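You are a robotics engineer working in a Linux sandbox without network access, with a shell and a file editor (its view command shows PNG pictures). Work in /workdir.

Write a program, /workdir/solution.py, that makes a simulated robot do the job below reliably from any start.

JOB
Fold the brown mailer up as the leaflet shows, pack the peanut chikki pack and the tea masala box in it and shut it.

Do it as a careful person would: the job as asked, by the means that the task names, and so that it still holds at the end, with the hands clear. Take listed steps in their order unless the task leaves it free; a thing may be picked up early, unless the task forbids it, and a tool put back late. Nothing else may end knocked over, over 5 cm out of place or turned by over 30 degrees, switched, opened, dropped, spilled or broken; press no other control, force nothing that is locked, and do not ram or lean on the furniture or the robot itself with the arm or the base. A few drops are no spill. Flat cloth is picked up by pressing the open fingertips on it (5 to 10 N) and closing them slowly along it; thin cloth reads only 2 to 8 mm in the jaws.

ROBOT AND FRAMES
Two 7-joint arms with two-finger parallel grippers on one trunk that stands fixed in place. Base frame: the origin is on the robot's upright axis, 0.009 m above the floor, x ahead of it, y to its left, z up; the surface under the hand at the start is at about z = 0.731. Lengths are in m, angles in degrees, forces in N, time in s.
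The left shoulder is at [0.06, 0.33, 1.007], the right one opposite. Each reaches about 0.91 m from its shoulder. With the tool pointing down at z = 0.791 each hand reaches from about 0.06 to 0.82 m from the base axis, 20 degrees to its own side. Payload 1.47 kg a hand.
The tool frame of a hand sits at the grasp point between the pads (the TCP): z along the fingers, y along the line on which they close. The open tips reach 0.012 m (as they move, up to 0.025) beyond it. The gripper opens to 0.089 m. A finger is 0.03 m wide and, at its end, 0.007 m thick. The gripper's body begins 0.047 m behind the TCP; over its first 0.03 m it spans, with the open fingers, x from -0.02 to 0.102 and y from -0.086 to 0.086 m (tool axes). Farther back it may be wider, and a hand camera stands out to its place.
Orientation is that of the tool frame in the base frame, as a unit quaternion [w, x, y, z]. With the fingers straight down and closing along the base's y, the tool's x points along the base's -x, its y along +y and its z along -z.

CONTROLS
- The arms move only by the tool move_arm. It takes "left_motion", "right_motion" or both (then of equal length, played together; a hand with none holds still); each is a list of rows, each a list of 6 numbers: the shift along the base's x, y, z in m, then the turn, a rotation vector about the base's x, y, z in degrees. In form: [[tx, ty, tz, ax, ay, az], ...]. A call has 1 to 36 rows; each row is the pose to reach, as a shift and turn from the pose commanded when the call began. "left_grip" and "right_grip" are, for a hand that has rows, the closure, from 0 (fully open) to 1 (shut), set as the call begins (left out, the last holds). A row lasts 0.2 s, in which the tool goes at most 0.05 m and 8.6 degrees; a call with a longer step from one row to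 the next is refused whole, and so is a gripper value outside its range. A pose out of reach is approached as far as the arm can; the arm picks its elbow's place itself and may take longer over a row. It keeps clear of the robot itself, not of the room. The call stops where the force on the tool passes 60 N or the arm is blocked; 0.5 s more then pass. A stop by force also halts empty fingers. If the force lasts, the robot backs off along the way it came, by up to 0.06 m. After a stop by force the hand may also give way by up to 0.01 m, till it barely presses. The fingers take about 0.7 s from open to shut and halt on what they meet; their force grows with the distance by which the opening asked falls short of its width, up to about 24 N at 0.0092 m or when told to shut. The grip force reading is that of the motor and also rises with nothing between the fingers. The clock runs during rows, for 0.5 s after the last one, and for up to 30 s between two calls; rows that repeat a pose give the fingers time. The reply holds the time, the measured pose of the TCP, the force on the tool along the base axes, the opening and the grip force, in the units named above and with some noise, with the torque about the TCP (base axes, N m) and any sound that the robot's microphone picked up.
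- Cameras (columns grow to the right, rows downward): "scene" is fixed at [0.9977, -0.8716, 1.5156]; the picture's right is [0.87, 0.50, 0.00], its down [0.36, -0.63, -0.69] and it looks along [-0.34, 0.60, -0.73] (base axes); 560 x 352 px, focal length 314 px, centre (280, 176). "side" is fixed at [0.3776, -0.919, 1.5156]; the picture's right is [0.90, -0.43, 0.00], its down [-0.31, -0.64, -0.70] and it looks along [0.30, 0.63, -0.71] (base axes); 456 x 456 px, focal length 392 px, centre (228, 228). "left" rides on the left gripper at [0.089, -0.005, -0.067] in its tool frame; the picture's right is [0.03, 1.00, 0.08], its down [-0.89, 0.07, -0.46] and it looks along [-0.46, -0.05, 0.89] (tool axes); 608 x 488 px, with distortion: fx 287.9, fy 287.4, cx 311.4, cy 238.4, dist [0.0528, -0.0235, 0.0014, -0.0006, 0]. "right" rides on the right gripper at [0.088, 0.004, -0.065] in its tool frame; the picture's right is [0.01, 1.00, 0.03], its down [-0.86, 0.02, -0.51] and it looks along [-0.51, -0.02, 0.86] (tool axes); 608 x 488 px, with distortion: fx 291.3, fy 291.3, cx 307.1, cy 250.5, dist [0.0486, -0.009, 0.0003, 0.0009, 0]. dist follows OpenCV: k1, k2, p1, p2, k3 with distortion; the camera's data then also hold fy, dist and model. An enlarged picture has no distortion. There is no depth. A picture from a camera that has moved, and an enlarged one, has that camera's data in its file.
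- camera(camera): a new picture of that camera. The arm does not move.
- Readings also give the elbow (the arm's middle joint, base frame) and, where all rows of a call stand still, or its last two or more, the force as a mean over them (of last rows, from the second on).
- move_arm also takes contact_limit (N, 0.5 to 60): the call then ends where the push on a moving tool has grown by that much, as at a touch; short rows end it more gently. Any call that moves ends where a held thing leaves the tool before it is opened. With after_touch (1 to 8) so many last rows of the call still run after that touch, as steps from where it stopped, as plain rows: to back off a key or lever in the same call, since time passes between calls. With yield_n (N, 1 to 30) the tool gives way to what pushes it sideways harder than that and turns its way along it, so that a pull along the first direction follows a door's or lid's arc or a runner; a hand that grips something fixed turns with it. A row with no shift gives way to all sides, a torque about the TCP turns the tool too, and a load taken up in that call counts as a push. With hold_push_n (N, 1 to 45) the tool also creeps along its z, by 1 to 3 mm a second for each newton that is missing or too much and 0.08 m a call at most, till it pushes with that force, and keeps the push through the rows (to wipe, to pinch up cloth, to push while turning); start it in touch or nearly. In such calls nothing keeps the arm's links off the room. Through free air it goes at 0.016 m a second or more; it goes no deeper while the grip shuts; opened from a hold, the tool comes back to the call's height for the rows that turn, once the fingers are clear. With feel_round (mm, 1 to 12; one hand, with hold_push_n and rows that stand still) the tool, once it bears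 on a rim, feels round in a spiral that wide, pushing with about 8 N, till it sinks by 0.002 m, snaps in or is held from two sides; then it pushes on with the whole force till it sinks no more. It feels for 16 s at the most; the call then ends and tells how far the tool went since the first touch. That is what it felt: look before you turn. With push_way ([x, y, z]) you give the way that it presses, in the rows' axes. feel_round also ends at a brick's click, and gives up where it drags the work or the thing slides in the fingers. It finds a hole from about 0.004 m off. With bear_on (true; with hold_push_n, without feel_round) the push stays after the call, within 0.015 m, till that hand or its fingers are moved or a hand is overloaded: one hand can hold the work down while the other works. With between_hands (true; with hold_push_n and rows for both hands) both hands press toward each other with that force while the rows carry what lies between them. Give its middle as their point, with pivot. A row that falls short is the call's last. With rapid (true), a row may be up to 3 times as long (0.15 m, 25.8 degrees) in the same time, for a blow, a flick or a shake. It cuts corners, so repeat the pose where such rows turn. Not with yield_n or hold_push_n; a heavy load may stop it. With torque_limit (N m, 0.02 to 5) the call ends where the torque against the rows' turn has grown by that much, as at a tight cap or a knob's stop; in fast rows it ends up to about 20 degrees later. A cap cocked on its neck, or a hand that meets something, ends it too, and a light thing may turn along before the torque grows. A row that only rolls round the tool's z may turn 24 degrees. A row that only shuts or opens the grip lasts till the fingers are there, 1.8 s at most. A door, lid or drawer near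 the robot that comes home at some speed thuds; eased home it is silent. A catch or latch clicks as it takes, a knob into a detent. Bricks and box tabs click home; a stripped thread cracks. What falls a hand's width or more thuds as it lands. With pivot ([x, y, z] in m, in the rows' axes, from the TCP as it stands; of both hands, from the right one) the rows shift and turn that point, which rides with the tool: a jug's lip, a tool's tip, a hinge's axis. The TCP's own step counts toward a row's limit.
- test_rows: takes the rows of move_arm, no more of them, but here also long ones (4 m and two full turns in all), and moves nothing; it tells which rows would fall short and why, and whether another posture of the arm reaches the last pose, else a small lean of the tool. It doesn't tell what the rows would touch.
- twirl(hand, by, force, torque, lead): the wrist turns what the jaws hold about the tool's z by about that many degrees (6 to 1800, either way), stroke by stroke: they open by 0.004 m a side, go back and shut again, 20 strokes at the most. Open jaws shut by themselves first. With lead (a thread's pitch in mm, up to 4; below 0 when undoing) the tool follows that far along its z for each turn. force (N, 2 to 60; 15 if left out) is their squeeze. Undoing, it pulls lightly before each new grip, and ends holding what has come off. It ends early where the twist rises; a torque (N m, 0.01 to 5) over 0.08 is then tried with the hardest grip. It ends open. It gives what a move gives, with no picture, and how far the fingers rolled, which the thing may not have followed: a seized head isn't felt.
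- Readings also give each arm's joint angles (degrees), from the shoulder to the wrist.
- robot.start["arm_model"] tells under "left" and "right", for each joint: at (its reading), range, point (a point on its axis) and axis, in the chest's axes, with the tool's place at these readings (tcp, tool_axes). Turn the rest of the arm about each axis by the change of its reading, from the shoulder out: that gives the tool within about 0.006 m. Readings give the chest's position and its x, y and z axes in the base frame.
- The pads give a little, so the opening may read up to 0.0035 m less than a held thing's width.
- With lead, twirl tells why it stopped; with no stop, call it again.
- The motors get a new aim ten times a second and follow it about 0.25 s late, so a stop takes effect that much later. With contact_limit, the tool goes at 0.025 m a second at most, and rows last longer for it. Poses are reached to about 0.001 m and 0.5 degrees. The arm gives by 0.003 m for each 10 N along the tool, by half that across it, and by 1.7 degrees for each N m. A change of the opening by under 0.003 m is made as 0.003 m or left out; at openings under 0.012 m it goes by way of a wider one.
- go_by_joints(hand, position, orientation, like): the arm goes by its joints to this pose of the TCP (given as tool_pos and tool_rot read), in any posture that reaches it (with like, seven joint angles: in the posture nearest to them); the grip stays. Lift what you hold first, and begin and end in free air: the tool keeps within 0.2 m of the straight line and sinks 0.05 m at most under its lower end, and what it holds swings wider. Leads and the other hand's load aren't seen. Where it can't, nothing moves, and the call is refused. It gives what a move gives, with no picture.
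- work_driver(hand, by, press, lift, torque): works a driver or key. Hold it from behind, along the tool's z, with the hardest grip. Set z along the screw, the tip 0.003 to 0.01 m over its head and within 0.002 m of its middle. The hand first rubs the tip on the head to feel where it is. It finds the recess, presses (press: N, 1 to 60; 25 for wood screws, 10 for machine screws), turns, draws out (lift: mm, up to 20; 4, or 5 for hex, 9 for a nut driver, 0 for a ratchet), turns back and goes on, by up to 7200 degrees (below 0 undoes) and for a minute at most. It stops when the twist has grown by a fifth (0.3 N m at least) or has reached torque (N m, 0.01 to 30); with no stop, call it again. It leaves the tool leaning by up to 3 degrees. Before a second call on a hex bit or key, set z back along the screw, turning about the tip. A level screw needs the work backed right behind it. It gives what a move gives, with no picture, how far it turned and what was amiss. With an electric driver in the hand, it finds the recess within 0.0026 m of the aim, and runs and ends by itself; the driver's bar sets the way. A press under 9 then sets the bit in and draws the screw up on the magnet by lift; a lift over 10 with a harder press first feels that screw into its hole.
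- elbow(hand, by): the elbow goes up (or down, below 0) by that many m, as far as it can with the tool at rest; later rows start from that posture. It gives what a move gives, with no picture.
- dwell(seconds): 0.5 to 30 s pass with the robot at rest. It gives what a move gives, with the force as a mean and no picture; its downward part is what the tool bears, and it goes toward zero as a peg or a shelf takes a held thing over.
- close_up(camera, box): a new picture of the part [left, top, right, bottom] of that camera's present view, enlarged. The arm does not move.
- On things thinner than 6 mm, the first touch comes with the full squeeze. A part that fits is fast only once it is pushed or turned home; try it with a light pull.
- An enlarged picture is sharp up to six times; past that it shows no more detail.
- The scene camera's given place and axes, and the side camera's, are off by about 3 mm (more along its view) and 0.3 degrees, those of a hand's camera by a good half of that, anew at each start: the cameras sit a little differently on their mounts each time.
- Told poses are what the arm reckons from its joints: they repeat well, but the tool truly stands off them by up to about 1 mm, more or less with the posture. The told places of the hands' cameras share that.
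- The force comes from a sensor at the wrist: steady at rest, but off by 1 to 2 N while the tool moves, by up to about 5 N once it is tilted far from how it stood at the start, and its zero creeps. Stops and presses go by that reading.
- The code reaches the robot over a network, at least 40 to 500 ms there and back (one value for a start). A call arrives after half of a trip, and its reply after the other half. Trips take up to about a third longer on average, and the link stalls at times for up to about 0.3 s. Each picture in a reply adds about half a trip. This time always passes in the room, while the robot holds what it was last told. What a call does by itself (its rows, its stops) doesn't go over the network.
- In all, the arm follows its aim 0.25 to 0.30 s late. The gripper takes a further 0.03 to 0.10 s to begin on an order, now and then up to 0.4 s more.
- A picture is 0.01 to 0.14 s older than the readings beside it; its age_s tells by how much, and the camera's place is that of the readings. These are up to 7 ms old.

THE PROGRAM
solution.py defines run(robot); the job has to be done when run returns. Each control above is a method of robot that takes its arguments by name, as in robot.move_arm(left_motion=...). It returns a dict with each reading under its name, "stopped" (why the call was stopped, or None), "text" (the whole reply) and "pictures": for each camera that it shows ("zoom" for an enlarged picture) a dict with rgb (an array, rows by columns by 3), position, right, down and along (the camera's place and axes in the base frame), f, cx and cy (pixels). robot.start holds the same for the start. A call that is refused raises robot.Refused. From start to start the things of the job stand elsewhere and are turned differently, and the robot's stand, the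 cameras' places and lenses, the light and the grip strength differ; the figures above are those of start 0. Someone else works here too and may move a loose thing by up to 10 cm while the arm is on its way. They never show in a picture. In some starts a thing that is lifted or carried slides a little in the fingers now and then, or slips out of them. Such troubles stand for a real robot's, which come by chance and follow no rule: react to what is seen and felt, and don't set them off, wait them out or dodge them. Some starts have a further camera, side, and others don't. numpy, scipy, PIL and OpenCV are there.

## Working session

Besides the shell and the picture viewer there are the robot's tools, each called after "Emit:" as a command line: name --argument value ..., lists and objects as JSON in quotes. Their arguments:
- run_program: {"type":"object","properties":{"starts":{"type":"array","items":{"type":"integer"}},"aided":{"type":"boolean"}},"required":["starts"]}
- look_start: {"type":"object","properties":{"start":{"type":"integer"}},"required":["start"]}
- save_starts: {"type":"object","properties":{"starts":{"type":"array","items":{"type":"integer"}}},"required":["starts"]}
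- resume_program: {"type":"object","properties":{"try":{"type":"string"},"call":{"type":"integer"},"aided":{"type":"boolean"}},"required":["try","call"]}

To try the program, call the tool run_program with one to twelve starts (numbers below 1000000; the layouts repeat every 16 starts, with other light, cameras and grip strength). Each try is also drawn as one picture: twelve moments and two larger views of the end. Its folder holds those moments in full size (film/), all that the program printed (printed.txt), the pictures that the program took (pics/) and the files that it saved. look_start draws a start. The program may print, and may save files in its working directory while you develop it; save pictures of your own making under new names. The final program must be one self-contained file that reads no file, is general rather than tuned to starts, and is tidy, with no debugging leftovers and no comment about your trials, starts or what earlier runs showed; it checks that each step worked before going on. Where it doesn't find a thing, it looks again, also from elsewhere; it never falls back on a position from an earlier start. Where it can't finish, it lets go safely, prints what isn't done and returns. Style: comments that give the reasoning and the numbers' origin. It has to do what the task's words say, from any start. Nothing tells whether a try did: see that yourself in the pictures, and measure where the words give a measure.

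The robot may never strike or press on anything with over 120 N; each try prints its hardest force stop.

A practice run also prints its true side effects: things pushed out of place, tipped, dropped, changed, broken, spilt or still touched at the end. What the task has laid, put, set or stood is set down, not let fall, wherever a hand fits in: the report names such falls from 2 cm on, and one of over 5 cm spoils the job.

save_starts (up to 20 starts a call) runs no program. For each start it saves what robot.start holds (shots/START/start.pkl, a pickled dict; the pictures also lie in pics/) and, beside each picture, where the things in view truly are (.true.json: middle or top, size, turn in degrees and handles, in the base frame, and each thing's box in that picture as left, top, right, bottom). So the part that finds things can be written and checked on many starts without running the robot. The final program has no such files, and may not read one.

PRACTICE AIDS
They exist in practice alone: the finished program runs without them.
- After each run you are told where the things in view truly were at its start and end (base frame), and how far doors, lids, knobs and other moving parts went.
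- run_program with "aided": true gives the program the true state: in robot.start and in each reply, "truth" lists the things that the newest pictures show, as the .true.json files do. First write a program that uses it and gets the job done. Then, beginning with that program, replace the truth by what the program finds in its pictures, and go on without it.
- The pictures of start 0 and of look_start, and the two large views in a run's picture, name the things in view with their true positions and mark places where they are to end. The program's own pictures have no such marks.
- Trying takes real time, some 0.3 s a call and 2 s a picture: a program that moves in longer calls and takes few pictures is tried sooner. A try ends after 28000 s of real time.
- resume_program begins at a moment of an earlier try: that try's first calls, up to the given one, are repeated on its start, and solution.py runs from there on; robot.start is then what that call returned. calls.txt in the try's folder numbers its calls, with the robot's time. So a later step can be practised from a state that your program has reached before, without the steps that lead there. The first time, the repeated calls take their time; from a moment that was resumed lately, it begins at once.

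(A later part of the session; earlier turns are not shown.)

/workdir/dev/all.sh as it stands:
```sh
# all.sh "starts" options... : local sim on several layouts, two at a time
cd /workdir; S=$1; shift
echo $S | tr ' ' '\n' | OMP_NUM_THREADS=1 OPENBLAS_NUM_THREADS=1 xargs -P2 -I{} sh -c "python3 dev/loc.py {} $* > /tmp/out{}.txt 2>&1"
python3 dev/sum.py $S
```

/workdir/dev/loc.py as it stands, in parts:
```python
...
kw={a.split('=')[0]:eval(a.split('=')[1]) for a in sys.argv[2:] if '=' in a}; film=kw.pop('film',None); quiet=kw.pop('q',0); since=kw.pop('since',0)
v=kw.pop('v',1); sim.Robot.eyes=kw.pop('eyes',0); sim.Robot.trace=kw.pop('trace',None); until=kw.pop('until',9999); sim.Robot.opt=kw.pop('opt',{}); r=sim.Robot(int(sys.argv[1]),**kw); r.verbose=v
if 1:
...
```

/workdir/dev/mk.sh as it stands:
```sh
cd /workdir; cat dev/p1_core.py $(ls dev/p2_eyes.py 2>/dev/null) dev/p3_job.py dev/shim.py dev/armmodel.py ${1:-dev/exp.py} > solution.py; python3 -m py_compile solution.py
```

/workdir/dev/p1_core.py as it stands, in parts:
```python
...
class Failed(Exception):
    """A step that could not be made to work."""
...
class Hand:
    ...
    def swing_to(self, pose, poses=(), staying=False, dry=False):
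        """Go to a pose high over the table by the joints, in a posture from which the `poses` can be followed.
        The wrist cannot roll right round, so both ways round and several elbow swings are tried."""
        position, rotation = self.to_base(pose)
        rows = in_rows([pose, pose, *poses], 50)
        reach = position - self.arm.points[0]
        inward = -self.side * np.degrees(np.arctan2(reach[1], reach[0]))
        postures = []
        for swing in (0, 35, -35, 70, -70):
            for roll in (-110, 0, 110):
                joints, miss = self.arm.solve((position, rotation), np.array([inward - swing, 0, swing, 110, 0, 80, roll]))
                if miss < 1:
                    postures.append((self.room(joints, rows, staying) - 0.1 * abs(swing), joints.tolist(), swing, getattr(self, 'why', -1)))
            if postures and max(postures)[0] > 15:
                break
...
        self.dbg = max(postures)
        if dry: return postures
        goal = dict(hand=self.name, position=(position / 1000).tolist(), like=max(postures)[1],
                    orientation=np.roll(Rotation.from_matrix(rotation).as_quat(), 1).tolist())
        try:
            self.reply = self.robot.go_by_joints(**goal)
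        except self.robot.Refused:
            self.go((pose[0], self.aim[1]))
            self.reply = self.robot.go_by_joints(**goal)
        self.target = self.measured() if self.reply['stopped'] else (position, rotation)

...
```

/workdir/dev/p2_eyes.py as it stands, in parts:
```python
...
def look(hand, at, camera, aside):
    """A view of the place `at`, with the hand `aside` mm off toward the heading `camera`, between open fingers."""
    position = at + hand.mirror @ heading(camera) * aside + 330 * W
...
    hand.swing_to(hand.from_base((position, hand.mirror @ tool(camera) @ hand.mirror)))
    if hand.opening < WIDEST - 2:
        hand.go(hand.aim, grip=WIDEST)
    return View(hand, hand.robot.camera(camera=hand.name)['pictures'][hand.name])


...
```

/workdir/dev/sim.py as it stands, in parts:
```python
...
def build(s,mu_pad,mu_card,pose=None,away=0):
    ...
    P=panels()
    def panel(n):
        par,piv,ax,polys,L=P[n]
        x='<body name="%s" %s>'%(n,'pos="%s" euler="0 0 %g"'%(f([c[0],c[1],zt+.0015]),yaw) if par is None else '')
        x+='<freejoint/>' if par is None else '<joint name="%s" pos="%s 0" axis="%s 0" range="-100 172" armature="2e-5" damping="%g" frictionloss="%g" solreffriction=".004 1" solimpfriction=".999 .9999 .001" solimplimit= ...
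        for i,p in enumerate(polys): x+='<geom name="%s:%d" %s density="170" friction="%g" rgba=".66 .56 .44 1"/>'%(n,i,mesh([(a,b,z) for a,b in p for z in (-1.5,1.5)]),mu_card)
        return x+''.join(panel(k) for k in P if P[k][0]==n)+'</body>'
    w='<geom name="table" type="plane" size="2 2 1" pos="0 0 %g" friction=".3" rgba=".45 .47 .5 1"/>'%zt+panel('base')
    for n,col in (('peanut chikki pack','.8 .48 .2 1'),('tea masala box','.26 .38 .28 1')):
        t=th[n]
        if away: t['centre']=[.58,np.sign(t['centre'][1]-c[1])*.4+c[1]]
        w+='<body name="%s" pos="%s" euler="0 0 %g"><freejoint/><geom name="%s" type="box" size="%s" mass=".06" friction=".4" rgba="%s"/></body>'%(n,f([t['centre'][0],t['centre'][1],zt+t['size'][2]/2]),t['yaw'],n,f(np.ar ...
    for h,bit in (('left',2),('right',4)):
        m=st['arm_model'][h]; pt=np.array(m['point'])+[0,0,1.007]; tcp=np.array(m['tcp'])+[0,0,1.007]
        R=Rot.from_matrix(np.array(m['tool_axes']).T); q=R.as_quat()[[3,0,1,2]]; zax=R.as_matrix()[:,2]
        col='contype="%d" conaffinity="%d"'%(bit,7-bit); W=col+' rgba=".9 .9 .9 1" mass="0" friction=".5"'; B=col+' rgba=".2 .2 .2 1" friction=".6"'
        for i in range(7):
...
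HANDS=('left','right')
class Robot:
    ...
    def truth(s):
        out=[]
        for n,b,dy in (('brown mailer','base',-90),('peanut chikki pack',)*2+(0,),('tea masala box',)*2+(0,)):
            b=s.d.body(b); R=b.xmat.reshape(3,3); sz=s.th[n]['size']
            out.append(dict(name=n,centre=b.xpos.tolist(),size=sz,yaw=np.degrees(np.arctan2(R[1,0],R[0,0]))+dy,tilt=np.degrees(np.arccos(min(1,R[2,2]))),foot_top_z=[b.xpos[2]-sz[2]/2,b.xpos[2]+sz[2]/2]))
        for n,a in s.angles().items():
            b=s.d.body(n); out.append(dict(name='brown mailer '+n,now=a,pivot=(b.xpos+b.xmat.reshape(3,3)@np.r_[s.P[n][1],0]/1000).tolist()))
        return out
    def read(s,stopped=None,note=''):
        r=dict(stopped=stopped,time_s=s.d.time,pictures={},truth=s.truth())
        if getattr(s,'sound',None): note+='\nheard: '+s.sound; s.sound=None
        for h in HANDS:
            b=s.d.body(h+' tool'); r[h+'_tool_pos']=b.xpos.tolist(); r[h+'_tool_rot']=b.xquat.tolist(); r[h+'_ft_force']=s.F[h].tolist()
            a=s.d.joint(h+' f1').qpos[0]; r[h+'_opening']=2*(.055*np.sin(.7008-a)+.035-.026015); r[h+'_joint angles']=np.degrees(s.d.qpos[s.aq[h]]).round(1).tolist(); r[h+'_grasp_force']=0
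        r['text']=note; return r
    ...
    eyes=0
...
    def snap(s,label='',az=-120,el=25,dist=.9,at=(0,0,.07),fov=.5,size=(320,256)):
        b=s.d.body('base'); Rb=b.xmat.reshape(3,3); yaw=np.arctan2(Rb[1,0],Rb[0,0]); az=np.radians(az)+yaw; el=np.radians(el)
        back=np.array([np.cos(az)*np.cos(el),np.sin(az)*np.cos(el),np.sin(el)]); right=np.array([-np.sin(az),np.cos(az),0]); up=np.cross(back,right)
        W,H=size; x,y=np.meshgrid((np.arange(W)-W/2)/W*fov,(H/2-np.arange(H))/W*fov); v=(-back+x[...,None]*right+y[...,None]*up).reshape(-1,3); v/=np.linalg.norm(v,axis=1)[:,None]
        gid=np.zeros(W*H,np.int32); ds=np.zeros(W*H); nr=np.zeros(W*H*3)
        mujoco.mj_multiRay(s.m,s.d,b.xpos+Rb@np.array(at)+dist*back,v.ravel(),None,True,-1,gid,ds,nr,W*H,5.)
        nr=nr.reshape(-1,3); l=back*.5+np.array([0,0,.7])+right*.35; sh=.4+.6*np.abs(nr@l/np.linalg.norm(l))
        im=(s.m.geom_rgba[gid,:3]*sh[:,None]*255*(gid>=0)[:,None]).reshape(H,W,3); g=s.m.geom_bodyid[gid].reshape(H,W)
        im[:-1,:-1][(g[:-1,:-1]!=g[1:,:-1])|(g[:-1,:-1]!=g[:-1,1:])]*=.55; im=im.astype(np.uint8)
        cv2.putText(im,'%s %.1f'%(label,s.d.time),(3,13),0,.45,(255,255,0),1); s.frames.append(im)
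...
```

Emit:
run_program --starts '[5,14,15,18]' --aided true

```text
start 5: the program crashed; ended at 17 s after 8 calls; force stops 0; side effects: none; picture: runs/035_start5/film.png
truly, at the start (base frame, m): brown mailer middle [0.614, -0.014, 0.751], turned -115.0 degrees; peanut chikki pack middle [0.67, -0.243, 0.759], turned 74.0 degrees; brown mailer inside top [0.618, -0.016, 0.753], turned -115.0 degrees; tea masala box middle [0.552, 0.226, 0.76], turned 88.0 degrees; brown mailer right inner wall middle [0.532, -0.19, 0.751], turned to 0.0 degrees (shut 90.0, open 0.0); brown mailer right front ear middle [0.49, -0.081, 0.751], turned to -0.0 degrees (shut 90.0, open 0.0); brown mailer right wall top middle [0.546, -0.159, 0.751], turned to 0.0 degrees (shut 90.0, open 0.0); brown mailer left front ear middle [0.586, 0.125, 0.751], turned to -0.0 degrees (shut 90.0, open 0.0); brown mailer right outer wall middle [0.561, -0.127, 0.751], turned to -0.0 degrees (shut 90.0, open 0.0); brown mailer front wall middle [0.537, 0.022, 0.751], turned to 0.0 degrees (shut 90.0, open 0.0); brown mailer right back ear middle [0.642, -0.153, 0.751], turned to 0.0 degrees (shut 90.0, open 0.0); brown mailer left outer wall middle [0.667, 0.099, 0.751], turned to -0.0 degrees (shut 90.0, open 0.0); brown mailer left wall top middle [0.682, 0.131, 0.751], turned to 0.0 degrees (shut 90.0, open 0.0); brown mailer left inner wall middle [0.697, 0.162, 0.751], turned to 0.0 degrees (shut 90.0, open 0.0); brown mailer back wall middle [0.692, -0.05, 0.751], turned to -0.0 degrees (shut 90.0, open 0.0); brown mailer right lid wing middle [0.723, -0.181, 0.751], turned to 0.0 degrees (shut 90.0, open 0.0)
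truly, at the end (base frame, m): brown mailer middle [0.614, -0.014, 0.751], turned -115.0 degrees; peanut chikki pack middle [0.67, -0.243, 0.759], turned 74.0 degrees; brown mailer inside top [0.618, -0.016, 0.753], turned -115.0 degrees; tea masala box middle [0.552, 0.226, 0.76], turned 88.0 degrees; brown mailer right front ear middle [0.49, -0.081, 0.751], turned to -0.0 degrees (shut 90.0, open 0.0); brown mailer right inner wall middle [0.532, -0.19, 0.751], turned to 0.0 degrees (shut 90.0, open 0.0); brown mailer right outer wall middle [0.561, -0.127, 0.751], turned to -0.0 degrees (shut 90.0, open 0.0); brown mailer front wall middle [0.537, 0.022, 0.751], turned to 0.0 degrees (shut 90.0, open 0.0); brown mailer right wall top middle [0.546, -0.159, 0.751], turned to 0.0 degrees (shut 90.0, open 0.0); brown mailer right back ear middle [0.642, -0.153, 0.751], turned to 0.0 degrees (shut 90.0, open 0.0); brown mailer back wall middle [0.692, -0.05, 0.751], turned to -0.0 degrees (shut 90.0, open 0.0); brown mailer left front ear middle [0.586, 0.125, 0.751], turned to -0.0 degrees (shut 90.0, open 0.0); brown mailer left outer wall middle [0.667, 0.099, 0.751], turned to -0.0 degrees (shut 90.0, open 0.0); brown mailer right lid wing middle [0.723, -0.181, 0.751], turned to 0.0 degrees (shut 90.0, open 0.0); brown mailer lid middle [0.768, -0.086, 0.751], turned to -0.0 degrees (shut 90.0, open 0.0); brown mailer left back ear middle [0.739, 0.053, 0.751], turned to 0.0 degrees (shut 90.0, open 0.0)
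truly, parts that move: brown mailer right inner wall turns from 90 (shut) to 0 (open) degrees: 0 at the start, 0 to 0 on the way, 0 at the end; brown mailer right front ear turns from 90 (shut) to 0 (open) degrees: -0 at the start, -0 to -0 on the way, -0 at the end; brown mailer right wall top turns from 90 (shut) to 0 (open) degrees: 0 at the start, 0 to 0 on the way, 0 at the end; brown mailer left front ear turns from 90 (shut) to 0 (open) degrees: -0 at the start, -0 to -0 on the way, -0 at the end; brown mailer right outer wall turns from 90 (shut) to 0 (open) degrees: -0 at the start, -0 to -0 on the way, -0 at the end; brown mailer front wall turns from 90 (shut) to 0 (open) degrees: 0 at the start, 0 to 0 on the way, 0 at the end; brown mailer right back ear turns from 90 (shut) to 0 (open) degrees: 0 at the start, 0 to 0 on the way, 0 at the end; brown mailer left outer wall turns from 90 (shut) to 0 (open) degrees: -0 at the start, -0 to -0 on the way, -0 at the end
Traceback (most recent call last):
  File "solution.py", line 1153, in run
    survey(hands)
    ~~~~~~^^^^^^^
  File "solution.py", line 1119, in g
    try: r = f(hand, *a)
             ~^^^^^^^^^^
  File "solution.py", line 594, in survey
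    views += [look(hand, mailer.origin + mailer.axes @ (60, 0, 0), camera, 130).closer(mailer) for camera in (-170, 10, 115)]
              ~~~~^^^^^^^^^^^^^^^^^^^^^^^^^^^^^^^^^^^^^^^^^^^^^^^^^^^^^^^^^^^^^
  File "solution.py", line 567, in look
    hand.swing_to(hand.from_base((position, hand.mirror @ tool(camera) @ hand.mirror)))
    ~~~~~~~~~~~~~^^^^^^^^^^^^^^^^^^^^^^^^^^^^^^^^^^^^^^^^^^^^^^^^^^^^^^^^^^^^^^^^^^^^^^
  File "solution.py", line 1058, in g
    r = f(self, *a, **k); fr = sys._getframe(1); names = []
  File "solution.py", line 380, in swing_to
    self.dbg = max(postures)
               ~~~^^^^^^^^^^
ValueError: max() iterable argument is empty

start 14: the program crashed; ended at 20 s after 8 calls; force stops 0; side effects: none; picture: runs/035_start14/film.png
truly, at the start (base frame, m): brown mailer middle [0.576, 0.008, 0.743], turned -89.0 degrees; peanut chikki pack middle [0.544, 0.288, 0.75], turned -70.0 degrees; brown mailer inside top [0.58, 0.008, 0.745], turned -89.0 degrees; tea masala box middle [0.619, -0.283, 0.751], turned -91.0 degrees; brown mailer left inner wall middle [0.572, 0.202, 0.743], turned to 0.0 degrees (shut 90.0, open 0.0); brown mailer left wall top middle [0.572, 0.168, 0.743], turned to 0.0 degrees (shut 90.0, open 0.0); brown mailer left outer wall middle [0.573, 0.133, 0.743], turned to -0.0 degrees (shut 90.0, open 0.0); brown mailer left front ear middle [0.49, 0.12, 0.743], turned to -0.0 degrees (shut 90.0, open 0.0); brown mailer left back ear middle [0.658, 0.124, 0.743], turned to 0.0 degrees (shut 90.0, open 0.0); brown mailer right front ear middle [0.495, -0.108, 0.743], turned to -0.0 degrees (shut 90.0, open 0.0); brown mailer right wall top middle [0.58, -0.152, 0.743], turned to 0.0 degrees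 (shut 90.0, open 0.0); brown mailer right inner wall middle [0.581, -0.186, 0.743], turned to 0.0 degrees (shut 90.0, open 0.0); brown mailer right outer wall middle [0.58, -0.117, 0.743], turned to -0.0 degrees (shut 90.0, open 0.0); brown mailer left lid wing middle [0.743, 0.118, 0.743], turned to 0.0 degrees (shut 90.0, open 0.0); brown mailer front wall middle [0.491, 0.006, 0.743], turned to 0.0 degrees (shut 90.0, open 0.0); brown mailer back wall middle [0.662, 0.01, 0.743], turned to -0.0 degrees (shut 90.0, open 0.0)
truly, at the end (base frame, m): brown mailer middle [0.576, 0.008, 0.743], turned -89.0 degrees; peanut chikki pack middle [0.544, 0.288, 0.75], turned -70.0 degrees; brown mailer inside top [0.58, 0.008, 0.745], turned -89.0 degrees; tea masala box middle [0.619, -0.283, 0.751], turned -91.0 degrees; brown mailer front wall middle [0.491, 0.006, 0.743], turned to 0.0 degrees (shut 90.0, open 0.0); brown mailer right front ear middle [0.495, -0.108, 0.743], turned to -0.0 degrees (shut 90.0, open 0.0); brown mailer right outer wall middle [0.58, -0.117, 0.743], turned to -0.0 degrees (shut 90.0, open 0.0); brown mailer left front ear middle [0.49, 0.12, 0.743], turned to -0.0 degrees (shut 90.0, open 0.0); brown mailer right inner wall middle [0.581, -0.186, 0.743], turned to 0.0 degrees (shut 90.0, open 0.0); brown mailer right wall top middle [0.58, -0.152, 0.743], turned to 0.0 degrees (shut 90.0, open 0.0); brown mailer back wall middle [0.662, 0.01, 0.743], turned to -0.0 degrees (shut 90.0, open 0.0); brown mailer left outer wall middle [0.573, 0.133, 0.743], turned to -0.0 degrees (shut 90.0, open 0.0); brown mailer right back ear middle [0.663, -0.103, 0.743], turned to 0.0 degrees (shut 90.0, open 0.0); brown mailer left wall top middle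 [0.572, 0.168, 0.743], turned to 0.0 degrees (shut 90.0, open 0.0); brown mailer left back ear middle [0.658, 0.124, 0.743], turned to 0.0 degrees (shut 90.0, open 0.0); brown mailer left inner wall middle [0.572, 0.202, 0.743], turned to 0.0 degrees (shut 90.0, open 0.0)
truly, parts that move: brown mailer left inner wall turns from 90 (shut) to 0 (open) degrees: 0 at the start, 0 to 0 on the way, 0 at the end; brown mailer left wall top turns from 90 (shut) to 0 (open) degrees: 0 at the start, 0 to 0 on the way, 0 at the end; brown mailer left outer wall turns from 90 (shut) to 0 (open) degrees: -0 at the start, -0 to -0 on the way, -0 at the end; brown mailer left front ear turns from 90 (shut) to 0 (open) degrees: -0 at the start, -0 to -0 on the way, -0 at the end; brown mailer left back ear turns from 90 (shut) to 0 (open) degrees: 0 at the start, 0 to 0 on the way, 0 at the end; brown mailer right front ear turns from 90 (shut) to 0 (open) degrees: -0 at the start, -0 to -0 on the way, -0 at the end; brown mailer right wall top turns from 90 (shut) to 0 (open) degrees: 0 at the start, 0 to 0 on the way, 0 at the end; brown mailer right inner wall turns from 90 (shut) to 0 (open) degrees: 0 at the start, 0 to 0 on the way, 0 at the end
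Traceback (most recent call last):
  File "solution.py", line 1153, in run
    survey(hands)
    ~~~~~~^^^^^^^
  File "solution.py", line 1119, in g
    try: r = f(hand, *a)
             ~^^^^^^^^^^
  File "solution.py", line 594, in survey
    views += [look(hand, mailer.origin + mailer.axes @ (60, 0, 0), camera, 130).closer(mailer) for camera in (-170, 10, 115)]
              ~~~~^^^^^^^^^^^^^^^^^^^^^^^^^^^^^^^^^^^^^^^^^^^^^^^^^^^^^^^^^^^^^
  File "solution.py", line 567, in look
    hand.swing_to(hand.from_base((position, hand.mirror @ tool(camera) @ hand.mirror)))
    ~~~~~~~~~~~~~^^^^^^^^^^^^^^^^^^^^^^^^^^^^^^^^^^^^^^^^^^^^^^^^^^^^^^^^^^^^^^^^^^^^^^
  File "solution.py", line 1058, in g
    r = f(self, *a, **k); fr = sys._getframe(1); names = []
  File "solution.py", line 380, in swing_to
    self.dbg = max(postures)
               ~~~^^^^^^^^^^
ValueError: max() iterable argument is empty

start 15: the program crashed; ended at 18 s after 8 calls; force stops 0; side effects: none; picture: runs/035_start15/film.png
truly, at the start (base frame, m): brown mailer middle [0.595, 0.048, 0.75], turned -132.0 degrees; peanut chikki pack middle [0.601, 0.367, 0.758], turned -83.0 degrees; brown mailer inside top [0.598, 0.046, 0.752], turned -132.0 degrees; tea masala box middle [0.615, -0.227, 0.759], turned -88.0 degrees; brown mailer left front ear middle [0.609, 0.189, 0.75], turned to -0.0 degrees (shut 90.0, open 0.0); brown mailer left inner wall middle [0.725, 0.192, 0.75], turned to 0.0 degrees (shut 90.0, open 0.0); brown mailer left wall top middle [0.702, 0.167, 0.75], turned to 0.0 degrees (shut 90.0, open 0.0); brown mailer left outer wall middle [0.679, 0.141, 0.75], turned to -0.0 degrees (shut 90.0, open 0.0); brown mailer front wall middle [0.532, 0.105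, 0.75], turned to 0.0 degrees (shut 90.0, open 0.0); brown mailer right inner wall middle [0.465, -0.096, 0.75], turned to 0.0 degrees (shut 90.0, open 0.0); rice tin middle [0.722, 0.541, 0.805], turned -159.0 degrees; brown mailer right wall top middle [0.488, -0.07, 0.75], turned to -0.0 degrees (shut 90.0, open 0.0); brown mailer left back ear middle [0.734, 0.076, 0.75], turned to 0.0 degrees (shut 90.0, open 0.0); brown mailer right outer wall middle [0.511, -0.045, 0.75], turned to -0.0 degrees (shut 90.0, open 0.0); brown mailer right back ear middle [0.581, -0.093, 0.75], turned to 0.0 degrees (shut 90.0, open 0.0); brown mailer right front ear middle [0.457, 0.02, 0.75], turned to -0.0 degrees (shut 90.0, open 0.0)
truly, at the end (base frame, m): brown mailer middle [0.595, 0.048, 0.75], turned -132.0 degrees; peanut chikki pack middle [0.601, 0.367, 0.758], turned -83.0 degrees; brown mailer inside top [0.598, 0.046, 0.752], turned -132.0 degrees; tea masala box middle [0.615, -0.227, 0.759], turned -88.0 degrees; brown mailer right outer wall middle [0.511, -0.045, 0.75], turned to -0.0 degrees (shut 90.0, open 0.0); brown mailer right wall top middle [0.488, -0.07, 0.75], turned to -0.0 degrees (shut 90.0, open 0.0); brown mailer right front ear middle [0.457, 0.02, 0.75], turned to -0.0 degrees (shut 90.0, open 0.0); brown mailer right inner wall middle [0.465, -0.096, 0.75], turned to 0.0 degrees (shut 90.0, open 0.0); brown mailer right back ear middle [0.581, -0.093, 0.75], turned to 0.0 degrees (shut 90.0, open 0.0); brown mailer front wall middle [0.532, 0.105, 0.75], turned to 0.0 degrees (shut 90.0, open 0.0); brown mailer back wall middle [0.659, -0.009, 0.75], turned to -0.0 degrees (shut 90.0, open 0.0); brown mailer right lid wing middle [0.651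, -0.144, 0.75], turned to 0.0 degrees (shut 90.0, open 0.0); brown mailer lid middle [0.721, -0.065, 0.75], turned to -0.0 degrees (shut 90.0, open 0.0); brown mailer left front ear middle [0.609, 0.189, 0.75], turned to -0.0 degrees (shut 90.0, open 0.0); brown mailer left outer wall middle [0.679, 0.141, 0.75], turned to -0.0 degrees (shut 90.0, open 0.0); brown mailer left back ear middle [0.734, 0.076, 0.75], turned to 0.0 degrees (shut 90.0, open 0.0)
truly, parts that move: brown mailer left front ear turns from 90 (shut) to 0 (open) degrees: -0 at the start, -0 to -0 on the way, -0 at the end; brown mailer left inner wall turns from 90 (shut) to 0 (open) degrees: 0 at the start, 0 to 0 on the way, 0 at the end; brown mailer left wall top turns from 90 (shut) to 0 (open) degrees: 0 at the start, 0 to 0 on the way, 0 at the end; brown mailer left outer wall turns from 90 (shut) to 0 (open) degrees: -0 at the start, -0 to -0 on the way, -0 at the end; brown mailer front wall turns from 90 (shut) to 0 (open) degrees: 0 at the start, 0 to 0 on the way, 0 at the end; brown mailer right inner wall turns from 90 (shut) to 0 (open) degrees: 0 at the start, 0 to 0 on the way, 0 at the end; brown mailer right wall top turns from 90 (shut) to 0 (open) degrees: -0 at the start, -0 to -0 on the way, -0 at the end; brown mailer left back ear turns from 90 (shut) to 0 (open) degrees: 0 at the start, 0 to 0 on the way, 0 at the end
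Traceback (most recent call last):
  File "solution.py", line 1153, in run
    survey(hands)
    ~~~~~~^^^^^^^
  File "solution.py", line 1119, in g
    try: r = f(hand, *a)
             ~^^^^^^^^^^
  File "solution.py", line 594, in survey
    views += [look(hand, mailer.origin + mailer.axes @ (60, 0, 0), camera, 130).closer(mailer) for camera in (-170, 10, 115)]
              ~~~~^^^^^^^^^^^^^^^^^^^^^^^^^^^^^^^^^^^^^^^^^^^^^^^^^^^^^^^^^^^^^
  File "solution.py", line 567, in look
    hand.swing_to(hand.from_base((position, hand.mirror @ tool(camera) @ hand.mirror)))
    ~~~~~~~~~~~~~^^^^^^^^^^^^^^^^^^^^^^^^^^^^^^^^^^^^^^^^^^^^^^^^^^^^^^^^^^^^^^^^^^^^^^
  File "solution.py", line 1058, in g
    r = f(self, *a, **k); fr = sys._getframe(1); names = []
  File "solution.py", line 380, in swing_to
    self.dbg = max(postures)
               ~~~^^^^^^^^^^
ValueError: max() iterable argument is empty

start 18: the program crashed; ended at 16 s after 8 calls; force stops 0; side effects: none; picture: runs/035_start18/film.png
truly, at the start (base frame, m): brown mailer middle [0.557, 0.119, 0.751], turned -94.0 degrees; peanut chikki pack middle [0.634, -0.142, 0.759], turned -95.0 degrees; brown mailer inside top [0.561, 0.119, 0.753], turned -94.0 degrees; tea masala box middle [0.7, 0.386, 0.76], turned -72.0 degrees
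truly, at the end (base frame, m): brown mailer middle [0.557, 0.119, 0.751], turned -94.0 degrees; peanut chikki pack middle [0.634, -0.142, 0.759], turned -95.0 degrees; brown mailer inside top [0.561, 0.119, 0.753], turned -94.0 degrees; tea masala box middle [0.7, 0.386, 0.76], turned -72.0 degrees; brown mailer front wall middle [0.472, 0.125, 0.751], turned to -0.0 degrees (shut 90.0, open 0.0); brown mailer right front ear middle [0.464, 0.012, 0.751], turned to -0.0 degrees (shut 90.0, open 0.0); brown mailer right outer wall middle [0.547, -0.006, 0.751], turned to -0.0 degrees (shut 90.0, open 0.0); brown mailer right wall top middle [0.545, -0.04, 0.751], turned to 0.0 degrees (shut 90.0, open 0.0); brown mailer left front ear middle [0.481, 0.239, 0.751], turned to -0.0 degrees (shut 90.0, open 0.0); brown mailer back wall middle [0.642, 0.113, 0.751], turned to -0.0 degrees (shut 90.0, open 0.0); brown mailer right back ear middle [0.632, -0.001, 0.751], turned to 0.0 degrees (shut 90.0, open 0.0); brown mailer left outer wall middle [0.566, 0.244, 0.751], turned to -0.0 degrees (shut 90.0, open 0.0); brown mailer right inner wall middle [0.542, -0.075, 0.751], turned to 0.0 degrees (shut 90.0, open 0.0); brown mailer left wall top middle [0.569, 0.278, 0.751], turned to 0.0 degrees (shut 90.0, open 0.0); brown mailer left back ear middle [0.649, 0.226, 0.751], turned to 0.0 degrees (shut 90.0, open 0.0); brown mailer left inner wall middle [0.571, 0.313, 0.751], turned to 0.0 degrees (shut 90.0, open 0.0)
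truly, parts that move: brown mailer right inner wall turns from 90 (shut) to 0 (open) degrees: 0 at the start, 0 to 0 on the way, 0 at the end; brown mailer right wall top turns from 90 (shut) to 0 (open) degrees: 0 at the start, 0 to 0 on the way, 0 at the end; brown mailer right front ear turns from 90 (shut) to 0 (open) degrees: -0 at the start, -0 to -0 on the way, -0 at the end; brown mailer right outer wall turns from 90 (shut) to 0 (open) degrees: -0 at the start, -0 to -0 on the way, -0 at the end; brown mailer right back ear turns from 90 (shut) to 0 (open) degrees: 0 at the start, 0 to 0 on the way, 0 at the end; brown mailer left front ear turns from 90 (shut) to 0 (open) degrees: -0 at the start, -0 to -0 on the way, -0 at the end; brown mailer left outer wall turns from 90 (shut) to 0 (open) degrees: -0 at the start, -0 to -0 on the way, -0 at the end; brown mailer left wall top turns from 90 (shut) to 0 (open) degrees: 0 at the start, 0 to 0 on the way, 0 at the end
Traceback (most recent call last):
  File "solution.py", line 1153, in run
    survey(hands)
    ~~~~~~^^^^^^^
  File "solution.py", line 1119, in g
    try: r = f(hand, *a)
             ~^^^^^^^^^^
  File "solution.py", line 594, in survey
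    views += [look(hand, mailer.origin + mailer.axes @ (60, 0, 0), camera, 130).closer(mailer) for camera in (-170, 10, 115)]
              ~~~~^^^^^^^^^^^^^^^^^^^^^^^^^^^^^^^^^^^^^^^^^^^^^^^^^^^^^^^^^^^^^
  File "solution.py", line 567, in look
    hand.swing_to(hand.from_base((position, hand.mirror @ tool(camera) @ hand.mirror)))
    ~~~~~~~~~~~~~^^^^^^^^^^^^^^^^^^^^^^^^^^^^^^^^^^^^^^^^^^^^^^^^^^^^^^^^^^^^^^^^^^^^^^
  File "solution.py", line 1058, in g
    r = f(self, *a, **k); fr = sys._getframe(1); names = []
  File "solution.py", line 380, in swing_to
    self.dbg = max(postures)
               ~~~^^^^^^^^^^
ValueError: max() iterable argument is empty
```

```bash
cd /workdir; python3 - <<'E'
s=open('dev/sim.py').read()
a=s.index("    def camera(s,camera)"); b=s.index("    def snap")
s=s[:a]+'''    eyes=0
    def picture(s,h,box=None):
        c=dict(s.st['pictures'][h]); R0=Rot.from_quat(np.roll(s.st[h+'_tool_rot'],-1)).as_matrix(); b=s.d.body(h+' tool'); Q=b.xmat.reshape(3,3)@R0.T
        c['position']=b.xpos+Q@(c['position']-s.st[h+'_tool_pos']); c.update({k:Q@c[k] for k in ('right','down','along')}); del c['dist'],c['fy']
        if box: k=608/(box[2]-box[0]); c.update(f=c['f']*k,cx=(c['cx']-box[0])*k,cy=(c['cy']-box[1])*k)
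        rs=np.random.RandomState(len(h)); A=np.array([c['right'],c['down'],c['along']]).T; eye=c['position']+A@rs.randn(3)*.0015; A=A@Rot.from_rotvec(rs.randn(3)*.003).as_matrix()
        x,y=np.meshgrid((np.arange(304)*2+1-c['cx'])/c['f'],(np.arange(244)*2+1-c['cy'])/c['f']); v=np.stack([x,y,x*0+1],-1).reshape(-1,3)@A.T; v/=np.linalg.norm(v,axis=1)[:,None]; n=len(v)
        gid=np.zeros(n,np.int32); ds=np.zeros(n); nr=np.zeros(n*3); own=[s.m.geom(h+x).id for x in (' cam',' stalk')]; s.m.geom_group[own]=1
        mujoco.mj_multiRay(s.m,s.d,eye,v.ravel(),np.array([1,0,0,0,0,0],np.uint8),True,-1,gid,ds,nr,n,5.); s.m.geom_group[own]=0
        im=((s.m.geom_rgba[gid,:3]*(.45+.55*np.abs(nr.reshape(-1,3)@[.2,.2,.95]))[:,None])*255).reshape(244,304,3)
        c['rgb']=np.clip(cv2.resize(im,(608,488))+np.random.randn(488,608,3)*2,0,255).astype(np.uint8); return c
    def camera(s,camera): s._n+=1; return dict(truth=s.truth(),pictures={camera:s.picture(camera)} if s.eyes and camera in HANDS else {})
    def close_up(s,camera,box): s._n+=1; return dict(truth=s.truth(),pictures={'zoom':s.picture(camera,box)})
'''+s[b:]
s=s.replace("'.9 .4 .1 1'","'.8 .48 .2 1'").replace("'.1 .4 .2 1'","'.26 .38 .28 1'").replace('rgba=".75 .58 .36 1"','rgba=".66 .56 .44 1"')
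open('dev/sim.py','w').write(s)
s=open('dev/loc.py').read()
s=s.replace("v=kw.pop('v',1);","v=kw.pop('v',1); sim.Robot.eyes=kw.pop('eyes',0);")
open('dev/loc.py','w').write(s)
s=open('dev/p2_eyes.py').read()
s=s.replace('''    hand.swing_to(hand.from_base''','''    reach = (position - hand.arm.points[1]) * (1, 1, 0)
    position -= reach * max(1 - 610 / np.linalg.norm(reach), 0)
    hand.swing_to(hand.from_base''')
open('dev/p2_eyes.py','w').write(s)
s=open('dev/p1_core.py').read()
s=s.replace('''        self.dbg = max(postures)
''','''        if not postures:
            raise Failed(f"the work is out of the {self.name} hand's reach")
        self.dbg = max(postures)
''')
open('dev/p1_core.py','w').write(s)
E
sh dev/mk.sh; time sh dev/all.sh "5 15" eyes=1; grep -E "SEEN|PACK|over" /tmp/out5.txt | sed -E 's/ [a-z]+=-?[0-9]+( |$)/ /g; s/ [a-z]+=-?[0-9]+( |$)/ /g; s/\| \[[^]]*\]//' | cut -c1-130 | awk 'NR<6 || /\(|over|PACK/'
```

```text
5 461 bw=89 fw=89 llw=91(+3) lwt=87(+4) l=87(-4) rlw=84(-4) rwt=87 tf=89 | [608.2  -9.3 749.7] -3.5 err [-0.   0.1 -0.3] -0.0
      #28 survey stopped touch
15 454 bw=89 fw=88 llw=85(-3) lwt=85 l=88(-3) rlw=84(-4) rwt=83 tf=89 | [594.3  27.3 748.7] -21.6 err [-0.2  0.  -0.3] 0.0
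      #28 survey stopped touch
      #338 enter<pick_up poor reach 5
  SEEN #30   -25.0 err [ 0.  -0.  -0.3] 0.0  [-0.2 -0.  -1.1  0.1 -0.  -0.3] [ 0.8 -0.6  4.  -0.   0.   0.3]
  PACK p #34 [ 147.3 -183.8    0. ] 99 [82.6 38.6 19. ] err [-0.1  0.2] -0.0 [-0.4 -0.4  1. ]
  PACK p #46 [ 159.6 -310.     0. ] 99 [82.7 38.8 18.6] err [-0.1  0.3] -0.1 [-0.3 -0.2  0.6]
  PACK t #49 [-158.   191.6    0. ] 113 [84.7 47.1 19.7] err [-0.3  0.4] 0.0 [ 0.7  0.1 -2.3]
  PACK t #61 [-40.  309.7   0. ] 113 [84.1 47.  21.7] err [0. 0.] -0.0 [ 0.1 -0.  -0.3]
  SEEN #194 lbe=90(-3)  -4.2 err [ 0.2  0.1 -0.3] 0.1
  SEEN #204 lfe=90(-3)  -4.3 err [ 0.   0.  -0.3] 0.0
  SEEN #222 lfe=90(-3) liw=19(+6) lwt=21(-7) rfe=90(+3)  -4.4 err [ 0.   0.2 -0.3] -0.0
  SEEN #247 lfe=90 liw=18(+6) lwt=21(-6)  -4.4 err [ 0.1 -0.7 -0.3] -0.0
  SEEN #275 lfe=90 liw=93(-4) lwt=87(+4)  -4.5 err [ 0.3  0.2 -0.3] -0.1
  SEEN #288 lfe=90 liw=93(-5) lwt=87(+4)  -4.3 err [ 0.1 -0.1 -0.3] -0.1
  SEEN #306 lfe=90 liw=93(-5) lwt=87(+4) riw=10(+4) rwt=33(-4)  -4.1 err [ 0.1  0.  -0.3] -0.1
  SEEN #334 lfe=90 liw=93(-5) lwt=87(+4) riw=93(-4) rwt=87(+4)  -4.2 err [-0.1 -0.2 -0.3] -0.0
  SEEN #340 lfe=90 liw=93(-4) lwt=87(+4) riw=93(-4) rwt=87(+4)  -4.1 err [-0.3 -0.3 -0.3] 0.0
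  PACK p #343 [  52.8 -350.     0. ] 78 [82.7 38.6 18.8] err [-0.2  0.3] -0.1 [-0.3 -0.4  0.8]
  SEEN #363 lfe=90 liw=93(-5) lwt=87(+4) riw=93(-4) rwt=87(+4)  -4.7 err [-0.1  0.2 -0.3] -0.0
  PACK t #366 [ 80.3 300.2  -0. ] 93 [84.  47.  21.7] err [0. 0.] -0.0 [ 0.  -0.  -0.3]
  SEEN #384 lfe=90 liw=93(-5) lwt=87(+4) riw=93(-4) rwt=87(+4)  -3.6 err [ 0.1 -0.2 -0.3] 0.0
  SEEN #391 lfe=90 liw=93(-5) lwt=87(+4) riw=93(-4) rwt=87(+4)  -3.7 err [ 0.3 -0.2 -0.3] -0.0
  SEEN #404 lfe=90 liw=93(-5) lwt=87(+4) riw=93(-4) rwt=87(+4)  -3.5 err [ 0.2 -0.2 -0.3] -0.0
  SEEN #414 lfe=90 liw=93(-5) lwt=87(+4) riw=93(-4) rlw=90(+5) rwt=87(+4)  -3.3 err [ 0.2 -0.2 -0.3] -0.0
  SEEN #425 lfe=90 liw=93(-5) lwt=87(+4) riw=93(-4) rwt=87(+4)  -3.3 err [-0.1  0.2 -0.3] -0.0
  SEEN #435 lfe=90 liw=93(-5) llw=90(+6) lwt=87(+4) riw=93(-4) rwt=87(+4)  -3.7 err [-0.   0.2 -0.3] 0.0
  SEEN #448 lfe=90 liw=93(-5) llw=91(+7) lwt=87(+4) rlw=84  -3.3 err [-0.1  0.3 -0.3] 0.0
  SEEN #461 lfe=90 liw=93(-5) llw=91(+3) lwt=87(+4) l=87(-4) rlw=84(-4)  -3.5 err [-0.   0.1 -0.3] -0.0
real	1m26.320s
user	2m49.174s
sys	0m0.462s
```

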